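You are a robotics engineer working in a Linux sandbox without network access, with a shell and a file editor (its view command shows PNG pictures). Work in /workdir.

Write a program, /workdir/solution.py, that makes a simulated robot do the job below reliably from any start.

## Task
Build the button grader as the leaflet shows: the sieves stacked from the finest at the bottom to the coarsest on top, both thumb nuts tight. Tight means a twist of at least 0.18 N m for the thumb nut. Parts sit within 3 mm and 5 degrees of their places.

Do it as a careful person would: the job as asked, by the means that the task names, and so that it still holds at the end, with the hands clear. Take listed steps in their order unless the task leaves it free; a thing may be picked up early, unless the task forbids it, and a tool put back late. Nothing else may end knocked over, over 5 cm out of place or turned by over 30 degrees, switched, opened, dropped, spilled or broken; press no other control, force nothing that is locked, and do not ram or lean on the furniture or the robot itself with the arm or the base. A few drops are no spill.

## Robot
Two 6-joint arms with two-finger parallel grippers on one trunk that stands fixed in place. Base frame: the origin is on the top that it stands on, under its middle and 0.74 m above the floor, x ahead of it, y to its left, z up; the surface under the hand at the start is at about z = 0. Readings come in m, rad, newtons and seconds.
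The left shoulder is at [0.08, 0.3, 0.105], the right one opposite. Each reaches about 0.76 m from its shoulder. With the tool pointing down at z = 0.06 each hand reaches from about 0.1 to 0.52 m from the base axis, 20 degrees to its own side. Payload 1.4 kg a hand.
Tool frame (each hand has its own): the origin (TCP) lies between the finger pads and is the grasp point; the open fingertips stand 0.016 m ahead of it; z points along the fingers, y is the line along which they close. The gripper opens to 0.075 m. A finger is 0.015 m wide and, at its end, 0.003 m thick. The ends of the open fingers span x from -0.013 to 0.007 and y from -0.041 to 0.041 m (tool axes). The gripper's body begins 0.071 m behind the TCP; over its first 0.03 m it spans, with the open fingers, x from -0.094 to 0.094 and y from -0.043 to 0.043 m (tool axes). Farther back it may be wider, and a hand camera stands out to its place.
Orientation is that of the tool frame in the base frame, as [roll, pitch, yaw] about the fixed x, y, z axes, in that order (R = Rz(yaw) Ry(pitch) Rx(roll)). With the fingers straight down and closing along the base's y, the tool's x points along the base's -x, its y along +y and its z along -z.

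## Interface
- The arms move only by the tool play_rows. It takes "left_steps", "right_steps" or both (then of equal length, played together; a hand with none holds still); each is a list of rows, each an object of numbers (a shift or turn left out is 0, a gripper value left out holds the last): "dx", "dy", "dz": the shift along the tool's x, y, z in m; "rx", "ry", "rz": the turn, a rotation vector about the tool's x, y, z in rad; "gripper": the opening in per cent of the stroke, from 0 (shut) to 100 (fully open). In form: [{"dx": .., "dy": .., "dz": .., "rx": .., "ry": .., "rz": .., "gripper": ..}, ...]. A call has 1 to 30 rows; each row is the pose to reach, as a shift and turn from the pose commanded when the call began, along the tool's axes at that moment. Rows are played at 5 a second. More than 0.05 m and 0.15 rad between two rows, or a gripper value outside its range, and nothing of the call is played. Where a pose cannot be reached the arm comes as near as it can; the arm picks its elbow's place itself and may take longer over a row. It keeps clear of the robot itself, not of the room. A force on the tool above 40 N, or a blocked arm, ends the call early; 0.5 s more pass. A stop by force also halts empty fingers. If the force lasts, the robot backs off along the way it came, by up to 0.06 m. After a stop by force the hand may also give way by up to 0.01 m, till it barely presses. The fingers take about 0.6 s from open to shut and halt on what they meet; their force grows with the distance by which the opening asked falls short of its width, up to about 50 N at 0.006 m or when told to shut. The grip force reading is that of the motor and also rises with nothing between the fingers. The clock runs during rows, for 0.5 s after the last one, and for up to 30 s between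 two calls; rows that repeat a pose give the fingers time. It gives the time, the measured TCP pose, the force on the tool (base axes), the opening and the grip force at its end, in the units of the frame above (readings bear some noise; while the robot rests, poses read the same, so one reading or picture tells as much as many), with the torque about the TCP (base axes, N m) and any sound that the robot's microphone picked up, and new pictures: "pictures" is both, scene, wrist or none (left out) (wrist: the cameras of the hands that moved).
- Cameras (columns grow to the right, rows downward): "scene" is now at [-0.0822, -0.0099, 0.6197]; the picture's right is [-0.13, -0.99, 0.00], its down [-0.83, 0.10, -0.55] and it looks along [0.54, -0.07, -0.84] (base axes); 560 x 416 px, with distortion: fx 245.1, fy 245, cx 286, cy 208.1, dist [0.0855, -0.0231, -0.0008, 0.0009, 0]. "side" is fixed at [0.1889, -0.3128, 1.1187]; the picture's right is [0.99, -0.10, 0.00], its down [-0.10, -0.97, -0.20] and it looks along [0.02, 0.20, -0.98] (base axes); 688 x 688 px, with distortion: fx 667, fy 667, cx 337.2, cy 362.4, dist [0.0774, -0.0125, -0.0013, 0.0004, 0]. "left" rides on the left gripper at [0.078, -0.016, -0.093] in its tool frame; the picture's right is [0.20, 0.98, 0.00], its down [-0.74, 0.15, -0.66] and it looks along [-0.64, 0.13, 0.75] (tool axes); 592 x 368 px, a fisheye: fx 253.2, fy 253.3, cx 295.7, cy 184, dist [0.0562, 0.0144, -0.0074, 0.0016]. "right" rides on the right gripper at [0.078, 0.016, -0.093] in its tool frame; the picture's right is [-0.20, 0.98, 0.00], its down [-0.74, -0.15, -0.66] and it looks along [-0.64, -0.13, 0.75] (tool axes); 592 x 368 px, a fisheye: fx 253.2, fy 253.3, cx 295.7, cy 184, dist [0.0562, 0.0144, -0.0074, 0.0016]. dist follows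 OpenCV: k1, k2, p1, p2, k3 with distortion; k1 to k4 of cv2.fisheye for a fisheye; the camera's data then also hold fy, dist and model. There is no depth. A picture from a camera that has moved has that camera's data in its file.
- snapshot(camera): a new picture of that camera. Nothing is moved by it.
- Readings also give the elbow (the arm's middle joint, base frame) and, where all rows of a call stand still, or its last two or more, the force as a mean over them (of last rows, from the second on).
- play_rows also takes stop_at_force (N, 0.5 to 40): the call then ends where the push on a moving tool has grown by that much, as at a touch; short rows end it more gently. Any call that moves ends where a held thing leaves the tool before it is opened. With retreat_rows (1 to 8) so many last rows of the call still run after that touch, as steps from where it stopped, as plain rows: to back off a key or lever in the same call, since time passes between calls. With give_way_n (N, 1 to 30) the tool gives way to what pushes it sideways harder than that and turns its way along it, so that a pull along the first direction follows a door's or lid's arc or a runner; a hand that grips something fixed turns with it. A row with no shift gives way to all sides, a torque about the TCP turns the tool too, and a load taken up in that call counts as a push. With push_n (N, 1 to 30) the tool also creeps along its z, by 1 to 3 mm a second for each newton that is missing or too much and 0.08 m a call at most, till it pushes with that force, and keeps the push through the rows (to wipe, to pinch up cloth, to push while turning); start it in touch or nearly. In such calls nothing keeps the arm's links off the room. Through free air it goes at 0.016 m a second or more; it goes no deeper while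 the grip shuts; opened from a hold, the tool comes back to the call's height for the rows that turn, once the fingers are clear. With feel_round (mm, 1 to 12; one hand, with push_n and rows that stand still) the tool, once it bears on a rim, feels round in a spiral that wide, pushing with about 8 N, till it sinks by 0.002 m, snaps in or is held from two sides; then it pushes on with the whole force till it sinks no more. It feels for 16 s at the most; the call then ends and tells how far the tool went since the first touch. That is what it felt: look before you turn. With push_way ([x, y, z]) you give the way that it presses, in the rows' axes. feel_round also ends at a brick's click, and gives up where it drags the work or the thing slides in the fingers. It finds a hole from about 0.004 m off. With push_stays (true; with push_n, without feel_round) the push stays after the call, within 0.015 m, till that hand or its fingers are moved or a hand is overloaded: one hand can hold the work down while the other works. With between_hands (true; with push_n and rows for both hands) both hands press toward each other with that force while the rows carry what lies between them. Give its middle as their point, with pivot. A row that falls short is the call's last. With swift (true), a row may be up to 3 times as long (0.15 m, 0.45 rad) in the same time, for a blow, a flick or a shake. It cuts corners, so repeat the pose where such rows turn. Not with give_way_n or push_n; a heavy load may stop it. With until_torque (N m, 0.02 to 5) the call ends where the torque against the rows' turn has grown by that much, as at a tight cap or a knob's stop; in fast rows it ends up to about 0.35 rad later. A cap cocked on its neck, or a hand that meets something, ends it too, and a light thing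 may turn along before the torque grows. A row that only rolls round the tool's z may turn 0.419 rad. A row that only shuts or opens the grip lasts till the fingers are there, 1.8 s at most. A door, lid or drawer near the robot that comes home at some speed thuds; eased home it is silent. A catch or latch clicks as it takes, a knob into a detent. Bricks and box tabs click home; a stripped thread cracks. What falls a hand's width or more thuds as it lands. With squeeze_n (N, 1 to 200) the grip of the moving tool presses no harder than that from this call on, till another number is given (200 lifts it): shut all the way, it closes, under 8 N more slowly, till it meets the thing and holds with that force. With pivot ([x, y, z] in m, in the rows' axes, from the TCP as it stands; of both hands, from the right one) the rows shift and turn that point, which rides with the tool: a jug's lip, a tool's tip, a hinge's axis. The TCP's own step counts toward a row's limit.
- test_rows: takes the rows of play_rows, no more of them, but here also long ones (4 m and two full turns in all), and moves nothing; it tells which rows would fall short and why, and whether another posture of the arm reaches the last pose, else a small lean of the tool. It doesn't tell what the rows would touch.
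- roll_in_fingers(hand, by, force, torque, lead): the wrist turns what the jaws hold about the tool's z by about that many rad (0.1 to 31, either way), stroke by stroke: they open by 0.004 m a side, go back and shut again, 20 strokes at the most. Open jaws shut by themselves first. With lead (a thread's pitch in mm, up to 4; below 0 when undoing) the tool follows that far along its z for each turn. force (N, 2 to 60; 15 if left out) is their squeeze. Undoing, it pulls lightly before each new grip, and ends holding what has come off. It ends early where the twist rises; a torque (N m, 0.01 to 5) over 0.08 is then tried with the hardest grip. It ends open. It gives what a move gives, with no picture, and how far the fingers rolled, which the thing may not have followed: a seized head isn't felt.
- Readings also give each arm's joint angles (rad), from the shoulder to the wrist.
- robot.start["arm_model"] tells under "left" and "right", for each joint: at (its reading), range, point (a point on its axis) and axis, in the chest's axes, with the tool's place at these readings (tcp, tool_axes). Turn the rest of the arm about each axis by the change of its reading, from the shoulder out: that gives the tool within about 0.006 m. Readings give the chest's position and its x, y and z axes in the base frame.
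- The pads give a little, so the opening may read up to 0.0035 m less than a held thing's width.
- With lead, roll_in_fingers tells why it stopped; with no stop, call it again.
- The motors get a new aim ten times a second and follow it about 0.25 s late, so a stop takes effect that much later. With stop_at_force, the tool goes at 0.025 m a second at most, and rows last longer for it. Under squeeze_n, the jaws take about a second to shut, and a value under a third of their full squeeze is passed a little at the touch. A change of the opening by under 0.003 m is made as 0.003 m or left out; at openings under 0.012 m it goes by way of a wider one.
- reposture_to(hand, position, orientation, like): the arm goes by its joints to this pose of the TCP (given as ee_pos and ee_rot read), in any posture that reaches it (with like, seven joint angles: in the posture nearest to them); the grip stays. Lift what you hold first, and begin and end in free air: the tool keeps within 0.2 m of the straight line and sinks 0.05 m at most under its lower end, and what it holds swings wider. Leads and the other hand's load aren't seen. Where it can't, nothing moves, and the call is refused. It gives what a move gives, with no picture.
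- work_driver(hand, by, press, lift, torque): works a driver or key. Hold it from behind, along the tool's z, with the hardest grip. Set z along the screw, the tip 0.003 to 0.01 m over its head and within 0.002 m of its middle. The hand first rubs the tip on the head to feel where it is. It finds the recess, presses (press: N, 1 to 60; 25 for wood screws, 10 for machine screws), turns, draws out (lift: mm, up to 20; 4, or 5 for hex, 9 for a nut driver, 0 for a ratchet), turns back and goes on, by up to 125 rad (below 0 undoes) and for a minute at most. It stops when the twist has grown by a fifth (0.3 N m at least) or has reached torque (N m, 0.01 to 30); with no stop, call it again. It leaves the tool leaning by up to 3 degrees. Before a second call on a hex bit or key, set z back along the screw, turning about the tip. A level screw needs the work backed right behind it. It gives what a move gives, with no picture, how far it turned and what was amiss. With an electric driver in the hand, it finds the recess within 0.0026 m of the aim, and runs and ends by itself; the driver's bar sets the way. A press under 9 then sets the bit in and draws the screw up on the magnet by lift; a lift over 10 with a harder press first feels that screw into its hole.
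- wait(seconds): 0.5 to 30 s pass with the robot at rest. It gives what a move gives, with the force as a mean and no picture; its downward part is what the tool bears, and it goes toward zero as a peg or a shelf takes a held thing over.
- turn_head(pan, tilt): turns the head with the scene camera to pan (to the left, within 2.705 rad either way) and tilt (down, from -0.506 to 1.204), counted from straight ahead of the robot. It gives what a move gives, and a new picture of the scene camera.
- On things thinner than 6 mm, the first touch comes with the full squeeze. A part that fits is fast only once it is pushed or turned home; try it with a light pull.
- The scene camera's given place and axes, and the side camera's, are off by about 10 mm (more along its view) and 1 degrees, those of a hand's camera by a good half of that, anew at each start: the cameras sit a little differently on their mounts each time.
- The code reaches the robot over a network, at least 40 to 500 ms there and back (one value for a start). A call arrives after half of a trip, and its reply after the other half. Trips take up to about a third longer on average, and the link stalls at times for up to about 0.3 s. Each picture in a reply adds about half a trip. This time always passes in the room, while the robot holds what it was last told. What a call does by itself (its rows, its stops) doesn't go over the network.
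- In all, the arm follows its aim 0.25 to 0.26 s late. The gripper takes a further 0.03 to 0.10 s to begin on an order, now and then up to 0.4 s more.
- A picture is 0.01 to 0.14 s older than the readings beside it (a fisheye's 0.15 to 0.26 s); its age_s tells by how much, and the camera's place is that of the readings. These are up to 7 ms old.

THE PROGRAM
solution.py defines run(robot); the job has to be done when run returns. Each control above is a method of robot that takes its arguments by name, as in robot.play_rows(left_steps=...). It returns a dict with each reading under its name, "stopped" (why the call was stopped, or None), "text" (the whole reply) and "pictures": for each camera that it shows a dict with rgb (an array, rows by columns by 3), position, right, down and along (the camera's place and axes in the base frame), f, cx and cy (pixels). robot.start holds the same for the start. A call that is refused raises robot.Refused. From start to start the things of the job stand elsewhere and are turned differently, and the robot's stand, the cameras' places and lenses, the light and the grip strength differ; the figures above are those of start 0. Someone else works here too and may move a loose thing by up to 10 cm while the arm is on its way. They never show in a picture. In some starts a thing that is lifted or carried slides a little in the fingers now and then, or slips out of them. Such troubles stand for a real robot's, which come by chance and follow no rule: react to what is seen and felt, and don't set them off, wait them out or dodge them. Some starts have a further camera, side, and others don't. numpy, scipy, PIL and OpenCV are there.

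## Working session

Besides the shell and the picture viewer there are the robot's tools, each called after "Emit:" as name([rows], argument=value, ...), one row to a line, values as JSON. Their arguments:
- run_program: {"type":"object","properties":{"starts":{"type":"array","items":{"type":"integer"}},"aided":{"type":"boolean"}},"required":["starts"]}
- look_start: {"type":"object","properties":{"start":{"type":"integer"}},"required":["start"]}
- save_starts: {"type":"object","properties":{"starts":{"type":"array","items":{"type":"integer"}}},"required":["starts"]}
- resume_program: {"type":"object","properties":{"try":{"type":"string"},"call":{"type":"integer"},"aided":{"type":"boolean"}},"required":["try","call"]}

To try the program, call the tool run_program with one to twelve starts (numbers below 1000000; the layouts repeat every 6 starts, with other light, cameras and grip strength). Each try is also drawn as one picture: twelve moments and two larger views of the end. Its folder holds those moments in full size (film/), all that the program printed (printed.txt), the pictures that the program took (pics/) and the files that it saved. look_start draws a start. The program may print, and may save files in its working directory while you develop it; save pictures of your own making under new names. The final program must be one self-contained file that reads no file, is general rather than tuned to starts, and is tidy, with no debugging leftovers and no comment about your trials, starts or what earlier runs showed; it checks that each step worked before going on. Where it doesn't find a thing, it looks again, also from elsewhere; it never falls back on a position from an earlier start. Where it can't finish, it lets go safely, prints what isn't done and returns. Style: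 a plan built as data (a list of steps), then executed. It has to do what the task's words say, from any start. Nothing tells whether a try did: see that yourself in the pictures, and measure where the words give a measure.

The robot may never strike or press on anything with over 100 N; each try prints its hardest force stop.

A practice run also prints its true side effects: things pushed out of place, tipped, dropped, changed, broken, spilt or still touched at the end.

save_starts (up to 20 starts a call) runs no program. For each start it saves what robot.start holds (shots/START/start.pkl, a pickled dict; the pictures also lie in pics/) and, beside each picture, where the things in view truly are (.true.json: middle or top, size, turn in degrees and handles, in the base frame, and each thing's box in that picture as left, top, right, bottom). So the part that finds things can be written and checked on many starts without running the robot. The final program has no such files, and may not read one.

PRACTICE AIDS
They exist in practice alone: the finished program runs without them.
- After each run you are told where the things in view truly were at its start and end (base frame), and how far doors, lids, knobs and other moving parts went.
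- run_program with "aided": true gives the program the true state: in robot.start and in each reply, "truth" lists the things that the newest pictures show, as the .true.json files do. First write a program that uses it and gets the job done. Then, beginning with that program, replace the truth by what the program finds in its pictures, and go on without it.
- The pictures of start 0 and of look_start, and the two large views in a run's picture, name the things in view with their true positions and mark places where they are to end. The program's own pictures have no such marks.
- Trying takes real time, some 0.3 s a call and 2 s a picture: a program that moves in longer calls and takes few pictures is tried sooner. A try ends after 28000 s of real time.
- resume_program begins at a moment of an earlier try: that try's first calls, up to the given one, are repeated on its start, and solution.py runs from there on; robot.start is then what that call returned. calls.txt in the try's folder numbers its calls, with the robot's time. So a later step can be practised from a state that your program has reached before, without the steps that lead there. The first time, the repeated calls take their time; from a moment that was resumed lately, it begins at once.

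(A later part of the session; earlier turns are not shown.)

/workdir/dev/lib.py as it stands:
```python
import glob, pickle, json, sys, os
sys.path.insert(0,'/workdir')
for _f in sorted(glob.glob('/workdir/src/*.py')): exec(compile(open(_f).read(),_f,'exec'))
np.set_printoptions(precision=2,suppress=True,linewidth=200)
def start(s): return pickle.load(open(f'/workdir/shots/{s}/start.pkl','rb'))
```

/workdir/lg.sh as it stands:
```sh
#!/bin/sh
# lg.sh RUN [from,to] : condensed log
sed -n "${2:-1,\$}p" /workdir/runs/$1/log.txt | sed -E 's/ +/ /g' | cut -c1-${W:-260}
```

```bash
cd /workdir && cat dev/zm.py dev/sh.py dev/rl.py; cat dev/lu.py
```

```text
from rl import *
# zoomed crops round a thing: zm.py RUN thing half calls...
run,name,half=sys.argv[1],sys.argv[2],int(sys.argv[3]); L=looks(run); ims=[]; z=float(os.environ.get('Z',4))
for c in map(int,sys.argv[4:]):
    w,v,p,sc,im=replay(run,c,zoom=z,L=L,gamma=float(os.environ.get('G',0.7)))
    if os.environ.get('RAW'): im=cv2.resize((255*(p['rgb'][...,::-1]/255)**0.7).astype(np.uint8),None,fx=z,fy=z,interpolation=cv2.INTER_CUBIC)
    t=w.things[name]; u=v.pixels(apply(t.pose,UP*t.shape.height/2)); 
    im=cv2.getRectSubPix(im,(int(2*half*z),int(1.4*half*z)),tuple(float(x) for x in (u+0.5)*z)); cv2.putText(im,f"{c} {sc.get(t,0):.2f}",(10,30),0,1,(0,255,255),2); ims.append(im)
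mont(ims,int(os.environ.get('C',2)),1.0,'/workdir/view/m.png')
from rl import *
run=sys.argv[1]; L=looks(run); ims=[]
z=float(os.environ.get('Z',1.6))
for c in map(int,sys.argv[2:]):
    w,v,p,sc,im=replay(run,c,zoom=z,L=L); cv2.putText(im,str(c),(10,30),0,1,(0,255,255),2); ims.append(im)
    held=[a.held for a in w.arms.values() if a.held]
    print(c,{t.name:round(s,2) for t,s in sc.items()})
    for t in L[c]['truth']:
        if any(norm(np.array(t['centre'])-h.pose[:3,3])<0.03 for h in held): print('   ',t['name'],t['centre'],t['tilt'],t['foot_top_z'],'est',held[0].pose[:3,3]*1000)
mont(ims,int(os.environ.get('C',2)),1.0,'/workdir/view/m.png')
from vis import *
import io, time
_h=open('/workdir/dev/harness.py').read()
import lib
_ns=vars(lib); _ns['CONFIG']={}
exec(compile(_h[:_h.index('def log(')],'harness','exec'),_ns)
thaw,freeze=_ns['thaw'],_ns['freeze']
def ck(run,call): return thaw(pickle.load(open(f'/workdir/runs/{run}/ck_{call}.pkl','rb'))[1])
def looks(run):
    out={}
    with open(f'/workdir/runs/{run}/looks.pkl','rb') as f:
        while True:
            try: d=pickle.load(f)
            except EOFError: break
            out[d['call']]=d
    return out
def trail(run): return pickle.load(open(f'/workdir/runs/{run}/trail.pkl','rb'))
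def pic_of(run,d):
    if 'png' in d: return dict(d['pic'],rgb=cv2.imdecode(d['png'],1)[...,::-1].copy())
    fs=[f for f in sorted(glob.glob(f'/workdir/runs/{run}/pics/*.png')) if '/000_' not in f and '026_scene' not in f]
    return dict(d['pic'],rgb=cv2.imread(fs[sorted(looks(run)).index(d['call'])])[...,::-1].copy())
    fs=glob.glob(f"/workdir/runs/{run}/pics/{d['call']:03d}_{d['cam']}.png")
    return dict(d['pic'],rgb=cv2.imread(fs[0])[...,::-1].copy())
def replay(run,call,zoom=2,gamma=0.8,observe=True,L=None):
    d=(L or looks(run))[call]; w=thaw(d['state']); p=pic_of(run,d); v=w.scene.view(d['cam'],p)
    sc=w.scene.observe(v,w.scene.known()) if observe else {}
    return w,v,p,sc,overlay(w.scene,v,p['rgb'],zoom,gamma=gamma)
from rl import *
np.set_printoptions(precision=1,floatmode='fixed',suppress=True,linewidth=220)
run=sys.argv[1]; a,b=map(int,sys.argv[2:4]); L=looks(run)
def rel(w,t,seat):
    T=inverse(w.base.pose@seat.local)@t.pose
    return np.r_[T[:3,3]*1000-(0,0,seat.depth),turn_of((T@flat(0,0,0,-yaw_of(T)))[:3,:3])[:2]/DEG,wrap(yaw_of(T),np.pi)/DEG]
for c,d in L.items():
    if not a<=c<=b: continue
    w=thaw(d['state']); arm=[x for x in w.arms.values() if x.held]
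    if not arm: continue
    arm=arm[0]; t=arm.held; seat=[s for s in PLAN if len(s)>3 and s[2]==t.name][0][3]
    before=rel(w,t,seat); loc=t.local.copy(); play=arm.play.copy()
    v=w.scene.view(d['cam'],pic_of(run,d)); sc=w.scene.observe(v,w.scene.built())
    tr={x['name']:x for x in d['truth']}; nm={'bar':'clamp bar'}.get(t.name); s=''
    if nm in tr and 'grader base' in tr:
        B=tr['grader base']; o=turn((0,0,-yaw_of(w.base.pose)))@(np.array(tr[nm]['centre'])-B['centre'])*1000; s=f"true {o[:2]} z {tr[nm]['foot_top_z']} yaw {tr[nm]['yaw']-B['yaw']}"
    print(c,d['cam'][0],before,'->',rel(w,t,seat),f"{sc.get(t,0):.2f} {sc.get(w.base,0):.2f}",'dloc',twist_of(inverse(loc)@t.local)[:3]*1000,s)
```

```bash
cd /workdir && C=3 Z=3 python3 dev/zm.py 025_start7 "right nut" 75 839 857 864 879 893 923
```

```text
(no output)
```

View /workdir/view/m.png

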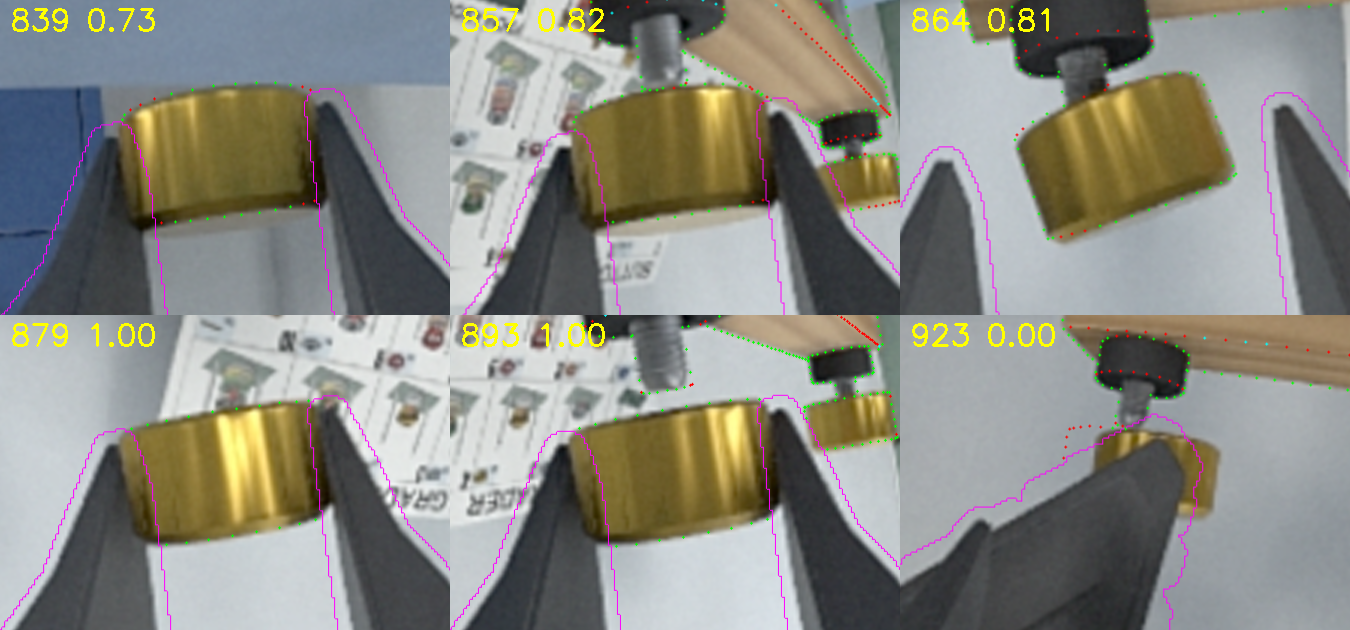

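```bash
cd /workdir && cat dev/hb.py; W=170 ./lg.sh 025_start9 | awk '/STEP 12/,0' | head -48 | sed -E 's/(green|white|blue|orange|red|yellow|pan):[0-9.]+ //g'
```

```text
from rl import *
np.set_printoptions(precision=2,floatmode='fixed',suppress=True,linewidth=220)
KIND={'grader base': 'base', 'catch pan': 'pan', 'sieve': 'sieve', 'grader lid': 'lid', 'clamp bar': 'bar', 'rubber washer': 'washer', 'thumb nut': 'nut'}
def true(th,T):
    kind='sieve' if th.name in SIEVES else [p for p in th.name.split() if p not in('left','right','1','2')][0]
    some=[t for t in T if KIND.get(t['name'])==kind]
    return min(some,key=lambda t:norm(apply(th.pose,UP*th.shape.height/2)-t['centre'])) if some else None
H={'pan':26,'lid':28,'bar':14,'washer':10,'nut':18}
for run in sys.argv[1:]:
    out={}
    for c,d in looks(run).items():
        if d['cam']=='scene': continue
        w=thaw(d['state']); arm=w.arms[d['cam']]; th=arm.held
        if not th or norm(th.pose[:2,3]-w.base.pose[:2,3])>0.12: continue
        a,b=true(th,d['truth']),true(w.base,d['truth'])
        if a is None or b is None: continue
        v=w.scene.view(d['cam'],pic_of(run,d))
        th.loosen(spread(3,3,1,0.3)); w.base.loosen(spread(3,0,0,0.5))
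        sc=w.scene.observe(v,w.scene.built())
        if sc.get(th,0)<0.5 or sc.get(w.base,0)<0.5: continue
        kind='sieve' if th.name in SIEVES else th.name.split()[-1]
        e=(apply(th.pose,UP*H.get(kind,30)/2000)-w.base.pose[:3,3])-(np.array(a['centre'])-np.r_[b['centre'][:2],0])
        e=turn((0,0,-heading_of(arm.tool)))@e*1000
        out.setdefault(kind,[]).append(np.r_[e,sc[th],sc[w.base]])
    for k,v in out.items(): print(run,k,len(v),'mean',np.mean(v,0),'sd',np.std(v,0)[:3])
[541 811s] STEP 12 put the left washer on t=811 pics=130 cpu=58 real=1021
[541 811s] chose 4.87 left 145.0 [-7.3 0.0 17.0 0.0 0.0 0.0]
[545 824s] look left left washer:0.86 | base [ 2.6 -8.6 0.4] tilt 0.1/0 yaw -2.4; left washer [ 16.5 -11.0 -0.4] tilt 0.0/0;
[548 827s] look left left washer:0.87 | base [ 2.6 -8.6 0.4] tilt 0.1/0 yaw -2.4; left washer [ 15.9 -11.4 -0.4] tilt 0.0/0;
[551 830s] look left left washer:0.81 | base [ 2.5 -8.6 0.5] tilt 0.1/0 yaw -2.4; left washer [ 14.7 -11.5 -0.4] tilt 0.1/0;
[560 845s] look left left washer:0.75 | left washer [ 16.2 -11.7 -0.1] tilt 1.9/0; base [ 2.5 -8.6 0.5] tilt 0.1/0 yaw -2.4;
[563 852s] look left base:0.77 left washer:0.71 | left washer [ 5.6 -10.2 -1.1] tilt 1.2/2; base [ 2.2 -8.4 0.5] tilt 0.1/0 yaw -2.3;
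[568 860s] look left right base:0.91 left washer:0.76 | left washer [ 6.0 -10.8 -2.7] tilt 0.7/4; base [ 3.0 -8.2 0.5] tilt 0.1/0 yaw -2.
[568 860s] hover [-0.3 1.4 4.4 0.2 -0.6 0.4]
[573 866s] look left right base:0.95 left washer:0.61 | left washer [ 6.9 -10.5 -3.0] tilt 0.1/3; base [ 3.0 -8.1 0.5] tilt 0.1/0 yaw -
[573 866s] hover [ 0.9 -0.0 -0.3 0.0 -0.1 0.3]
[577 869s] look left right base:0.96 left washer:0.76 | left washer [ 6.4 -10.5 -2.6] tilt 0.3/4; base [ 3.0 -8.0 0.5] tilt 0.1/0 yaw -
[577 869s] hover [ 0.4 -0.1 -0.7 -0.4 -0.1 0.9]
[581 874s] look left right base:0.90 left washer:0.71 | left washer [ 7.0 -11.6 -2.5] tilt 0.6/4; base [ 3.1 -8.0 0.5] tilt 0.1/0 yaw -2.1;
[581 874s] tried -2.28 [np.float64(0.09), np.float64(0.03), np.float64(1.78), np.float64(0.03), np.float64(-0.08), np.float64(-0.19)]
[586 881s] look left right base:0.94 left washer:0.43 | base [ 3.0 -8.1 0.5] tilt 0.1/0 yaw -2.0; left washer [ 7.7 -17.3 -7.3] tilt 0.1/90;
[586 881s] sits [0.0 0.0 0.0] 0.0 0.0 0.43
[586 881s] Trying to put the left washer on: the left washer is not seen in its place.
[589 885s] look scene base:0.85 left washer:0.00 | base [ 2.8 -7.5 0.5] tilt 0.1/0 yaw -2.0;
[593 895s] look left base:0.63 left washer:0.00 | base [ 2.7 -7.5 0.5] tilt 0.1/0 yaw -2.0;
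[597 908s] look right base:0.77 left washer:0.00 | base [ 2.4 -7.6 0.5] tilt 0.1/0 yaw -2.2;
[600 912s] look left left washer:0.00 | base [ 2.3 -7.6 0.5] tilt 0.1/0 yaw -2.2;
[603 920s] look right base:0.88 left washer:0.00 | base [ 2.5 -7.8 0.5] tilt 0.1/0 yaw -2.0;
[606 924s] look left left washer:0.00 | base [ 2.4 -7.7 0.5] tilt 0.1/0 yaw -2.0;
[609 929s] look right left washer:0.00 | base [ 2.4 -7.7 0.5] tilt 0.1/0 yaw -2.0;
[612 936s] look left base:0.85 left washer:0.00 | base [ 2.3 -7.8 0.5] tilt 0.1/0 yaw -2.0;
[616 948s] look right base:0.81 left washer:0.00 | base [ 2.0 -7.8 0.5] tilt 0.1/0 yaw -2.1;
[619 952s] look left left washer:0.00 | base [ 2.0 -7.8 0.5] tilt 0.1/0 yaw -2.1;
[622 960s] look right base:1.00 left washer:0.00 | base [ 1.7 -7.9 0.5] tilt 0.1/0 yaw -2.1;
[625 966s] look left base:0.85 left washer:0.00 | base [ 1.7 -7.8 0.5] tilt 0.1/0 yaw -2.0;
[629 975s] look right base:0.93 left washer:0.00 | base [ 1.8 -7.6 0.5] tilt 0.1/0 yaw -2.0;
[632 980s] look left left washer:0.00 | base [ 1.8 -7.6 0.5] tilt 0.1/0 yaw -2.0;
[635 984s] look right left washer:0.00 | base [ 1.8 -7.6 0.5] tilt 0.1/0 yaw -2.0;
[638 989s] look left left washer:0.00 | base [ 1.8 -7.6 0.5] tilt 0.1/0 yaw -2.0;
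[641 993s] look right left washer:0.00 | base [ 1.7 -7.7 0.5] tilt 0.1/0 yaw -2.0;
[644 1001s] look left base:0.63 left washer:0.00 | base [ 2.0 -7.8 0.5] tilt 0.1/0 yaw -2.0;
[649 1017s] look right base:0.71 left washer:0.00 | base [ 2.0 -7.8 0.5] tilt 0.1/0 yaw -2.1;
[652 1023s] look left base:0.79 left washer:0.00 | base [ 1.7 -7.8 0.5] tilt 0.1/0 yaw -2.1;
[655 1031s] look right base:0.80 left washer:0.00 | base [ 1.6 -8.1 0.5] tilt 0.1/0 yaw -2.2;
[658 1036s] look left left washer:0.00 | base [ 1.6 -8.1 0.5] tilt 0.1/0 yaw -2.1;
[661 1040s] look right left washer:0.00 | base [ 1.7 -8.0 0.5] tilt 0.1/0 yaw -2.1;
[664 1045s] look left left washer:0.00 | base [ 1.7 -8.0 0.5] tilt 0.1/0 yaw -2.1;
[667 1050s] look right left washer:0.00 | base [ 1.4 -8.0 0.5] tilt 0.1/0 yaw -2.2;
[667 1050s] Trying to put the left washer on: the left washer is nowhere to be seen.
[669 1052s] look scene base:0.85 left washer:0.00 | base [ 1.9 -8.1 0.5] tilt 0.1/0 yaw -2.1;
[672 1060s] look left base:0.62 left washer:0.00 | base [ 1.7 -8.1 0.5] tilt 0.1/0 yaw -2.1;
[677 1074s] look right base:0.75 left washer:0.00 | base [ 1.7 -8.2 0.5] tilt 0.1/0 yaw -2.2;
[680 1079s] look left left washer:0.00 | base [ 1.7 -8.2 0.5] tilt 0.1/0 yaw -2.2;
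```

```bash
cd /workdir && W=200 ./lg.sh 025_start10 | awk '/STEP 13/,0' | sed -E 's/(green|white|blue|orange|red|yellow|pan):[0-9.]+ //g' | grep -E "STEP|chose|tried|Trying|started|sits|STOP" | cut -c1-150;  W=200 ./lg.sh 025_start10 | awk '/STEP 13/,0' | sed -E 's/(green|white|blue|orange|red|yellow|pan):[0-9.]+ //g' | head -30
```

```text
[445 826s] STEP 13 put the right washer on t=826 pics=115 cpu=50 real=1098
[445 826s] chose 4.58 right 140.0 [-8.1 0.0 16.4 0.0 0.0 0.0]
[479 891s] tried 0.67 [np.float64(-0.18), np.float64(1.9), np.float64(0.15), np.float64(0.05), np.float64(-0.12), np.float64(-0.12)]
[492 909s] tried 1.09 [np.float64(-0.15), np.float64(1.79), np.float64(0.15), np.float64(-0.16), np.float64(-0.14), np.float64(0.38)]
[506 927s] tried 1.15 [np.float64(-0.09), np.float64(2.18), np.float64(-0.04), np.float64(-0.01), np.float64(-0.16), np.float64(-0.04)]
[524 950s] tried 1.15 [np.float64(-0.05), np.float64(1.98), np.float64(0.02), np.float64(0.03), np.float64(-0.12), np.float64(0.14)]
[537 967s] tried 1.13 [np.float64(-0.08), np.float64(1.91), np.float64(0.07), np.float64(0.07), np.float64(-0.12), np.float64(-0.11)]
[546 979s] tried 0.9 [np.float64(0.18), np.float64(2.33), np.float64(0.28), np.float64(-0.62), np.float64(0.54), np.float64(0.27)]
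[580 1024s] tried 1.14 [np.float64(-0.03), np.float64(1.97), np.float64(0.02), np.float64(0.1), np.float64(-0.09), np.float64(-0.38)]
[581 1027s] Trying to put the right washer on: the right washer does not go over its stud.
[587 1049s] chose 4.66 right 140.0 [-8.1 0.0 16.4 0.0 0.0 0.0]
[627 1113s] tried 2.14 [np.float64(-0.01), np.float64(2.11), np.float64(-0.2), np.float64(0.22), np.float64(-0.03), np.float64(0.21)]
[641 1132s] tried 1.51 [np.float64(-0.01), np.float64(2.04), np.float64(-0.01), np.float64(-0.01), np.float64(0.11), np.float64(0.12)]
[655 1150s] tried 1.32 [np.float64(0.09), np.float64(1.85), np.float64(0.24), np.float64(0.01), np.float64(-0.05), np.float64(0.14)]
[677 1179s] tried 1.05 [np.float64(-0.01), np.float64(1.87), np.float64(0.1), np.float64(0.03), np.float64(-0.0), np.float64(-0.04)]
[716 1231s] tried 1.8 [np.float64(-0.03), np.float64(1.97), np.float64(0.15), np.float64(0.04), np.float64(-0.07), np.float64(-0.09)]
[729 1248s] tried 1.44 [np.float64(-0.05), np.float64(2.03), np.float64(0.24), np.float64(-0.16), np.float64(-0.06), np.float64(0.38)]
[748 1273s] tried 1.21 [np.float64(-0.1), np.float64(1.95), np.float64(0.13), np.float64(-0.01), np.float64(-0.23), np.float64(-0.15)]
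[749 1276s] Trying to put the right washer on: the right washer does not go over its stud.
[755 1297s] chose 4.5 right 140.0 [-8.1 0.0 16.4 0.0 0.0 0.0]
[789 1356s] tried 1.37 [np.float64(0.0), np.float64(1.85), np.float64(0.07), np.float64(0.05), np.float64(-0.16), np.float64(-0.2)]
[802 1373s] tried 1.39 [np.float64(-0.12), np.float64(2.08), np.float64(-0.23), np.float64(0.19), np.float64(-0.18), np.float64(-0.41)]
[815 1390s] tried 1.46 [np.float64(-0.15), np.float64(1.99), np.float64(0.03), np.float64(0.04), np.float64(-0.27), np.float64(-0.02)]
[849 1435s] tried 1.53 [np.float64(0.01), np.float64(2.0), np.float64(0.1), np.float64(-0.08), np.float64(-0.0), np.float64(0.09)]
[862 1452s] tried 1.28 [np.float64(-0.15), np.float64(1.93), np.float64(0.14), np.float64(-0.06), np.float64(-0.1), np.float64(-0.1)]
[875 1469s] tried 2.33 [np.float64(0.12), np.float64(2.01), np.float64(0.07), np.float64(-0.07), np.float64(-0.01), np.float64(0.47)]
[889 1487s] tried 1.13 [np.float64(-0.13), np.float64(1.99), np.float64(0.02), np.float64(-0.02), np.float64(-0.18), np.float64(0.03)]
[890 1491s] Trying to put the right washer on: the right washer does not go over its stud.
[896 1513s] chose 4.89 right 135.0 [-8.8 0.0 15.6 0.0 0.0 0.0]
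[935 1578s] tried -1.83 [np.float64(-0.09), np.float64(1.62), np.float64(-0.14), np.float64(0.13), np.float64(-0.32), np.float64(0.06)]
[940 1588s] sits [-0.0 -1.0 0.9] 1.39 1.21 1.0
[942 1594s] STEP 14 start the left nut t=1594 pics=309 cpu=111 real=2511
[942 1594s] chose 5.61 left 140.0 [-8.1 0.0 18.4 0.0 0.0 0.0]
[977 1661s] started 10.77 1.74
[998 1699s] started 8.34 0.86
[1001 1705s] sits [0.2 0.1 0.3] 1.42 0.68 0.94
[1002 1708s] STEP 15 start the right nut t=1708 pics=327 cpu=117 real=2778
[1002 1708s] chose 5.12 right 140.0 [-8.1 0.0 18.4 0.0 0.0 0.0]
[1073 1827s] Trying to start the right nut: the right nut cannot be lined up with its place.
[1073 1827s] Trying to start the right nut: the right hand cannot reach that far.
[1073 1827s] Trying to start the right nut: the right hand cannot reach that far.
[1073 1827s] Trying to start the right nut: the right hand cannot reach that far.
[1073 1827s] Trying to start the right nut: the right hand cannot reach that far.
[1073 1827s] Trying to start the right nut: the right hand cannot reach that far.
[1073 1827s] Trying to start the right nut: the right hand cannot reach that far.
[1073 1827s] STEP None let go safely t=1827 pics=344 cpu=124 real=2990
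[1073 1827s] Trying to let go safely: the right hand cannot reach that far.
[1073 1827s] Trying to let go safely: the right hand cannot reach that far.
[1073 1827s] Trying to let go safely: the right hand cannot reach that far.
[1073 1827s] Trying to let go safely: the right hand cannot reach that far.
[1073 1827s] Trying to let go safely: the right hand cannot reach that far.
[1073 1827s] Trying to let go safely: the right hand cannot reach that far.
[1073 1827s] Trying to let go safely: the right hand cannot reach that far.
[445 826s] STEP 13 put the right washer on t=826 pics=115 cpu=50 real=1098
[445 826s] chose 4.58 right 140.0 [-8.1 0.0 16.4 0.0 0.0 0.0]
[449 838s] look right right washer:0.90 | base [4.1 2.2 0.5] tilt 0.1/0 yaw 0.1; right washer [ 8.0 3.0 -0.4] tilt 0.0/0;
[452 842s] look right right washer:0.81 | base [4.1 2.2 0.5] tilt 0.1/0 yaw 0.1; right washer [ 8.2 3.6 -0.4] tilt 0.0/0;
[455 846s] look right right washer:0.82 | base [4.2 2.2 0.5] tilt 0.1/0 yaw 0.1; right washer [ 8.7 3.5 -0.4] tilt 0.0/0;
[462 860s] look right right washer:0.70 | right washer [ 7.5 3.0 -0.1] tilt 0.7/1; base [4.2 2.2 0.5] tilt 0.1/0 yaw 0.1;
[465 868s] look right base:0.92 right washer:1.00 | right washer [ 2.6 -2.1 0.8] tilt 2.1/1; base [3.7 1.2 0.5] tilt 0.0/0 yaw -0.0;
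[470 880s] look right left base:0.91 right washer:1.00 | right washer [ 2.8 -3.1 0.7] tilt 1.5/1; base [4.1 1.7 0.5] tilt 0.0/0 yaw -0.1;
[470 880s] hover [-1.1 -0.4 3.2 -0.1 -1.5 -0.2]
[475 886s] look right left base:0.94 right washer:1.00 | right washer [ 2.4 -3.1 0.8] tilt 1.5/0; base [4.3 1.9 0.5] tilt 0.0/0 yaw -0.1;
[475 886s] hover [-0.4 0.1 0.1 -0.2 -1.4 0.2]
[479 891s] look right left base:0.92 right washer:1.00 | right washer [ 2.1 -3.8 1.5] tilt 2.1/1; base [4.5 2.0 0.5] tilt 0.0/0 yaw -0.2;
[479 891s] tried 0.67 [np.float64(-0.18), np.float64(1.9), np.float64(0.15), np.float64(0.05), np.float64(-0.12), np.float64(-0.12)]
[484 898s] look right left base:0.96 right washer:0.94 | right washer [ 2.8 -4.8 1.0] tilt 0.5/1; base [4.5 2.0 0.5] tilt 0.0/0 yaw -0.2;
[484 898s] hover [ 0.1 0.4 2.9 -0.1 -0.5 -0.0]
[488 903s] look right left base:0.94 right washer:0.94 | right washer [ 1.9 -5.0 0.8] tilt 0.7/1; base [4.4 1.9 0.5] tilt 0.0/0 yaw -0.2;
[488 903s] hover [-0.3 0.7 -1.0 0.7 -0.1 -0.6]
[492 909s] look right left base:0.93 right washer:1.00 | right washer [ 2.3 -5.1 1.0] tilt 0.9/1; base [4.5 1.9 0.5] tilt 0.0/0 yaw -0.2;
[492 909s] tried 1.09 [np.float64(-0.15), np.float64(1.79), np.float64(0.15), np.float64(-0.16), np.float64(-0.14), np.float64(0.38)]
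[497 915s] look right left base:0.97 right washer:0.94 | right washer [ 2.6 -5.3 1.6] tilt 0.5/1; base [4.6 1.9 0.5] tilt 0.0/0 yaw -0.2;
[497 915s] hover [-0.9 0.6 2.3 0.5 -0.2 -0.1]
[502 922s] look right left base:0.94 right washer:1.00 | right washer [ 2.9 -5.8 1.6] tilt 0.1/1; base [4.6 1.8 0.5] tilt 0.0/0 yaw -0.2;
[502 922s] hover [-0.0 0.3 -0.8 0.1 0.0 0.2]
[506 927s] look right left base:0.94 right washer:0.94 | right washer [ 2.4 -5.8 1.0] tilt 0.5/1; base [4.5 1.9 0.5] tilt 0.0/0 yaw -0.2;
[506 927s] tried 1.15 [np.float64(-0.09), np.float64(2.18), np.float64(-0.04), np.float64(-0.01), np.float64(-0.16), np.float64(-0.04)]
[511 933s] look right left base:0.93 right washer:1.00 | right washer [ 2.4 -5.8 1.9] tilt 0.2/1; base [4.5 1.8 0.5] tilt 0.0/0 yaw -0.2;
[511 933s] hover [ 0.9 -0.6 -1.0 0.2 -0.1 -0.1]
[516 940s] look right left base:0.93 right washer:1.00 | right washer [ 2.7 -6.0 1.4] tilt 0.9/1; base [4.4 1.8 0.5] tilt 0.0/0 yaw -0.1;
[516 940s] hover [-0.3 0.8 -0.5 0.7 -0.5 0.0]
[520 945s] look right left base:0.92 right washer:1.00 | right washer [ 2.3 -5.3 1.7] tilt 0.8/1; base [4.4 1.7 0.5] tilt 0.0/0 yaw -0.1;
```

```bash
cd /workdir && C=3 Z=4 python3 dev/zm.py 025_start9 "left washer" 56 560 576 577 580 581 585 && cp view/m.png view/m1.png;  C=3 Z=4 python3 dev/zm.py 025_start10 "right washer" 56 462 465 469 470 505 506
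```

```text
(no output)
```

View /workdir/view/m1.png

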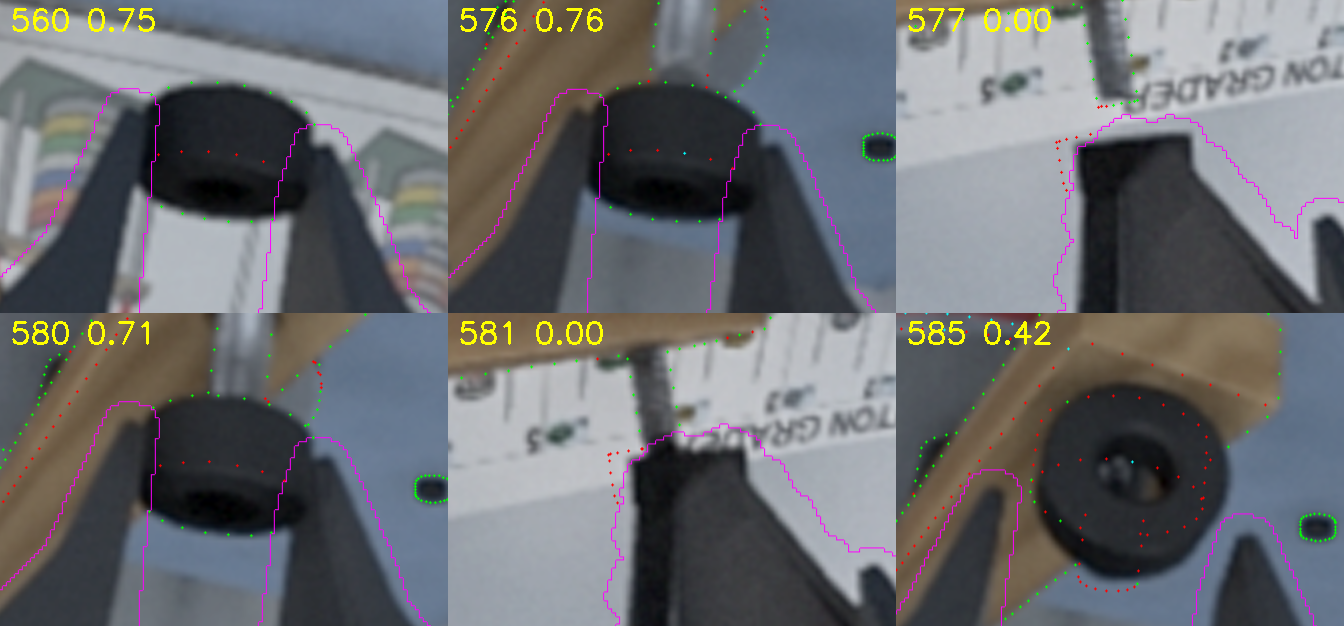

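View /workdir/view/m.png

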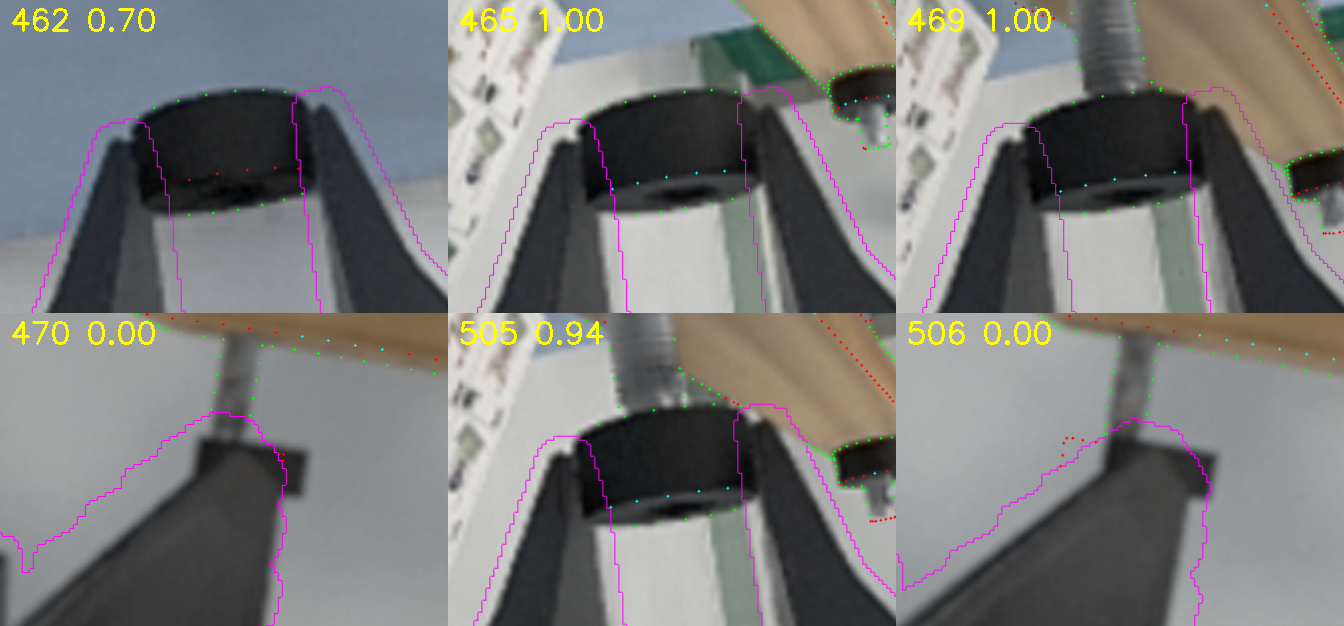

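```bash
cd /workdir && f() { W=200 ./lg.sh $1 | awk "/STEP $2 /,/STEP $3 /" | grep -v " look " | sed -E 's/np.float64//g' | cut -c1-130; }; f 025_start7 3 6; echo; f 025_start9 9 10; echo; f 025_start10 15 16 | head -16
```

```text
[38 65s] STEP 3 set the pan into the ring t=65 pics=11 cpu=8 real=66
[38 65s] chose 4.63 right 155.0 [ -5.5 -48.5 25.7 0.0 0.0 0.0]
[59 97s] hover [-1.2 -0.6 -4.4 0.8 0.3 0.2]
[63 101s] hover [-0.5 -0.0 -3.1 0.4 -0.1 0.1]
[67 106s] hover [-0.7 0.1 -3.2 0.4 -0.1 -0.0]
[71 110s] hover [-0.8 0.0 -3.3 0.5 -0.1 -0.1]
[75 114s] hover [-0.7 0.0 -3.3 0.4 -0.1 -0.2]
[79 118s] hover [-0.8 -0.1 -3.4 0.4 -0.1 -0.1]
[83 122s] hover [-0.7 -0.0 -3.5 0.1 -0.5 -0.3]
[87 127s] hover [ 3.1 -2.9 -0.2 -1.7 -0.3 -1.1]
[91 131s] hover [ 2.7 -2.5 -0.5 -1.4 -0.3 -1.4]
[95 135s] hover [ 2.2 -2.3 -0.6 -1.3 -0.3 -1.5]
[99 139s] hover [ 2.2 -2.3 -0.7 -1.3 -0.3 -1.6]
[103 144s] hover [ 2.1 -2.4 -0.7 -1.2 -0.2 -1.8]
[105 147s] Trying to set the pan into the ring: the pan cannot be lined up with its place.
[110 160s] chose 4.65 right 165.0 [ -3.6 -48.5 26.5 0.0 0.0 0.0]
[129 186s] hover [-3.0 -0.8 -3.1 0.9 0.4 0.1]
[133 190s] hover [-2.1 0.9 -2.0 0.4 -0.0 -0.1]
[137 194s] hover [-0.3 0.2 -1.1 -0.2 -0.0 0.4]
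[138 196s] down [ 0.1 0.5 -5.4 0.3 -0.5 0.5]
[143 203s] drawn [-0.3 -0.4 -2.5 0.5 -0.8 0.7]
[146 206s] sits [0.8 0.1 1.0] 1.13 2.0 0.77
[148 210s] STEP 4 stack the yellow sieve t=210 pics=37 cpu=17 real=265
[148 210s] chose 5.08 left 150.0 [ -6.4 -48.5 29.1 0.0 0.0 0.0]
[155 224s] Trying to stack the yellow sieve: the yellow is no longer where it was.
[155 224s] chose 5.38 left 150.0 [ -6.4 -48.5 29.1 0.0 0.0 0.0]
[175 253s] hover [-2.8 1.2 2.4 -0.1 -0.1 -0.1]
[179 257s] hover [ 0.9 -0.9 4.3 0.4 -0.9 0.5]
[183 261s] hover [-0.3 -0.5 3.7 0.2 -0.7 0.4]
[187 266s] hover [-0.1 -0.4 3.7 0.2 -0.8 0.9]
[191 270s] hover [ 0.0 -0.5 3.9 0.3 -0.8 0.7]
[195 274s] hover [-0.9 2.2 3.0 0.3 -0.1 0.5]
[199 278s] hover [-0.5 1.3 3.4 0.4 -0.2 0.3]
[203 283s] hover [-0.1 -0.4 3.7 0.3 -0.6 0.6]
[207 287s] hover [-0.1 -0.3 3.9 0.2 -0.6 1.1]
[211 291s] hover [ 0.0 -0.3 4.1 0.3 -0.6 0.9]
[215 296s] hover [-0.0 -0.3 4.0 0.3 -0.6 0.8]
[219 300s] hover [-0.1 -0.4 4.3 0.3 -0.6 0.8]
[221 303s] Trying to stack the yellow sieve: the yellow cannot be lined up with its place.
[226 318s] chose 5.61 left 155.0 [ -5.5 -48.5 29.7 0.0 0.0 0.0]
[246 348s] hover [-2.1 0.6 -1.1 -0.8 1.4 0.1]
[250 352s] hover [ 0.3 -0.1 5.1 0.3 1.1 0.8]
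[254 357s] hover [-0.5 -0.3 5.2 0.2 1.1 0.6]
[258 361s] hover [0.0 0.0 4.8 0.4 1.2 0.7]
[262 365s] hover [-0.3 -1.6 5.3 0.4 0.9 0.8]
[266 369s] hover [-0.1 -0.4 4.0 0.0 1.2 1.6]
[270 374s] hover [-0.3 -0.4 3.4 0.0 1.2 1.5]
[274 378s] hover [-0.4 -0.5 2.8 0.1 1.3 1.3]
[278 382s] hover [-0.3 -0.3 2.7 0.1 1.4 1.3]
[279 384s] down [-0.4 -1.6 -2.1 0.6 -0.8 1.2]
[284 391s] drawn [-1.2 -2.4 1.6 0.6 -1.1 2.4]
[287 394s] sits [ 0.1 -1.9 2.2] 3.47 5.26 0.86
[289 397s] Trying to stack the yellow sieve: the yellow does not sit right.
[289 397s] chose 4.79 right 130.0 [-9.5 48.5 26.3 0.0 0.0 0.0]
[313 439s] hover [-2.9 -9.4 -2.2 -1.3 1.5 0.4]
[316 442s] hover [ 0.0 -2.1 1.9 -0.2 0.2 0.1]
[320 446s] hover [-0.2 -0.8 -0.6 -0.2 0.4 -0.0]
[321 448s] down [ 0.4 0.9 -3.1 1.3 -0.1 0.1]
[322 450s] drawn [-0.6 -0.2 -1.0 1.3 -0.8 0.4]
[325 453s] sits [-0.9 1.0 -0.0] 0.55 0.46 1.0
[327 457s] STEP 5 stack the green sieve t=457 pics=80 cpu=33 real=570
[327 457s] chose 5.36 right 150.0 [-6.4 48.5 29.1 0.0 0.0 0.0]
[349 493s] hover [-0.5 -1.8 -0.7 -0.2 0.0 -0.3]
[352 496s] hover [-0.3 0.3 0.9 -0.2 -0.6 -0.2]
[353 498s] down [ 0.8 2.1 4.7 2.5 -1.6 -0.2]
[358 506s] drawn [ 1.3 3.0 2.9 2.2 -1.3 -0.8]
[361 509s] sits [-0.6 0.5 1.2] 5.34 5.86 0.58
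[363 513s] Trying to stack the green sieve: the green does not sit right.
[363 513s] chose 4.66 right 150.0 [-6.4 48.5 29.1 0.0 0.0 0.0]
[382 535s] hover [-0.5 -1.3 -0.6 -0.2 -0.0 0.1]
[386 539s] hover [-0.6 -0.8 -0.1 0.0 -0.2 -0.3]
[387 541s] down [ 0.3 0.2 -0.1 1.5 -0.9 -0.3]
[390 546s] drawn [-0.4 -0.2 -0.2 0.8 -1.0 0.8]
[393 549s] sits [0.8 0.2 0.3] 0.17 0.41 0.73
[395 553s] STEP 6 stack the white sieve t=553 pics=96 cpu=41 real=686

[287 452s] STEP 9 stack the red sieve t=452 pics=66 cpu=32 real=525
[287 452s] chose 4.81 left 150.0 [ -6.4 -48.5 29.1 0.0 0.0 0.0]
[311 488s] hover [-2.2 6.2 -5.4 0.1 1.5 -0.0]
[314 491s] hover [ 0.1 4.0 -2.6 0.1 0.9 -0.1]
[318 496s] hover [ 0.1 -1.7 -1.9 -0.2 0.3 -1.6]
[322 501s] hover [ 0.5 -0.4 -2.2 -0.3 0.3 -0.9]
[326 506s] hover [ 0.3 0.1 -2.7 -0.4 0.3 -0.7]
[330 510s] hover [-0.6 0.0 -3.4 -0.6 0.4 -0.8]
[334 515s] hover [-0.6 0.3 -3.7 -0.6 0.5 -0.8]
[338 519s] hover [ 0.2 -0.0 -3.6 -0.3 0.4 -1.2]
[342 524s] hover [ 0.2 0.2 -3.8 -0.3 0.6 -1.2]
[346 529s] hover [ 0.1 0.4 -3.6 -0.3 0.5 -1.2]
[350 533s] hover [ 0.1 0.7 -4.1 -0.3 0.6 -1.2]
[354 538s] hover [-0.3 0.2 -4.3 -0.3 0.7 -1.7]
[356 542s] Trying to stack the red sieve: the red cannot be lined up with its place.
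[361 556s] chose 4.87 left 145.0 [ -7.3 -48.5 28.5 0.0 0.0 0.0]
[380 583s] hover [-2.2 0.0 0.4 -0.4 -0.3 -0.0]
[384 588s] hover [-1.6 -0.2 -7.9 -0.3 0.8 -0.7]
[387 591s] hover [-1.6 -0.6 -4.8 -0.4 0.5 -0.4]
[391 595s] hover [-1.8 -0.8 -0.7 -0.4 -0.0 -0.3]
[395 600s] hover [-1.7 -1.0 -0.8 -0.4 0.0 -0.3]
[399 605s] hover [-1.8 -1.0 -0.8 -0.4 -0.0 -0.3]
[403 609s] hover [-1.3 -1.0 -0.7 -0.3 0.1 -0.3]
[407 614s] hover [-1.4 -0.9 -0.8 -0.4 0.1 -0.2]
[411 618s] hover [-1.7 -1.0 -0.8 -0.4 0.1 -0.1]
[415 623s] hover [-1.9 -1.1 -1.0 -0.5 0.2 -0.1]
[419 628s] hover [-2.0 -1.1 -1.0 -0.5 0.2 -0.0]
[423 632s] hover [-1.6 -1.0 -1.1 -0.4 0.2 0.0]
[424 635s] down [-2.0 -0.9 -6.9 -0.3 0.3 -0.1]
[429 642s] drawn [-3.6 -1.2 -4.3 -0.6 0.9 -1.8]
[432 645s] sits [ 0.5 -3.4 2.7] 6.13 8.07 0.72
[434 650s] Trying to stack the red sieve: the red does not sit right.
[434 650s] chose 4.87 right 155.0 [ -5.5 -48.5 29.7 0.0 0.0 0.0]
[454 684s] hover [ 0.3 1.8 2.5 0.2 -0.2 0.4]
[458 689s] hover [-0.3 0.3 -1.8 0.0 0.8 0.4]
[459 691s] down [-1.2 -0.2 -0.8 0.8 -0.8 0.4]
[461 694s] drawn [ 0.8 0.3 -0.4 1.4 -0.4 -0.1]
[464 698s] sits [-0.2 0.5 0.1] 0.19 0.3 0.77
[466 702s] STEP 10 put the lid on t=702 pics=109 cpu=51 real=849

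[1002 1708s] STEP 15 start the right nut t=1708 pics=327 cpu=117 real=2778
[1002 1708s] chose 5.12 right 140.0 [-8.1 0.0 18.4 0.0 0.0 0.0]
[1029 1761s] hover [ 1.6 2.2 5.6 -0.5 0.1 -0.1]
[1033 1767s] hover [ 1.4 2.1 5.7 -0.3 0.9 -0.3]
[1037 1773s] hover [-2.3 -1.9 1.0 0.2 2.7 -0.1]
[1041 1779s] hover [-0.9 -1.0 -0.6 0.2 3.2 0.2]
[1045 1785s] hover [-1.8 -0.2 -0.3 0.2 3.4 0.8]
[1049 1790s] hover [-0.5 -0.5 -0.3 -0.3 3.4 1.0]
[1053 1796s] hover [-0.4 -0.4 -0.2 -0.2 3.4 0.8]
[1057 1802s] hover [-0.3 -0.5 0.2 -0.4 3.6 0.7]
[1061 1808s] hover [-0.3 -0.3 0.3 -0.4 3.9 0.3]
[1065 1814s] hover [-0.5 -0.5 0.2 -0.5 4.0 0.3]
[1068 1818s] hover [ 1.6 0.6 -4.4 0.9 1.3 0.3]
[1072 1824s] hover [-1.9 -1.5 0.3 0.9 0.1 0.2]
[1073 1827s] Trying to start the right nut: the right nut cannot be lined up with its place.
[1073 1827s] Trying to start the right nut: the right hand cannot reach that far.
```

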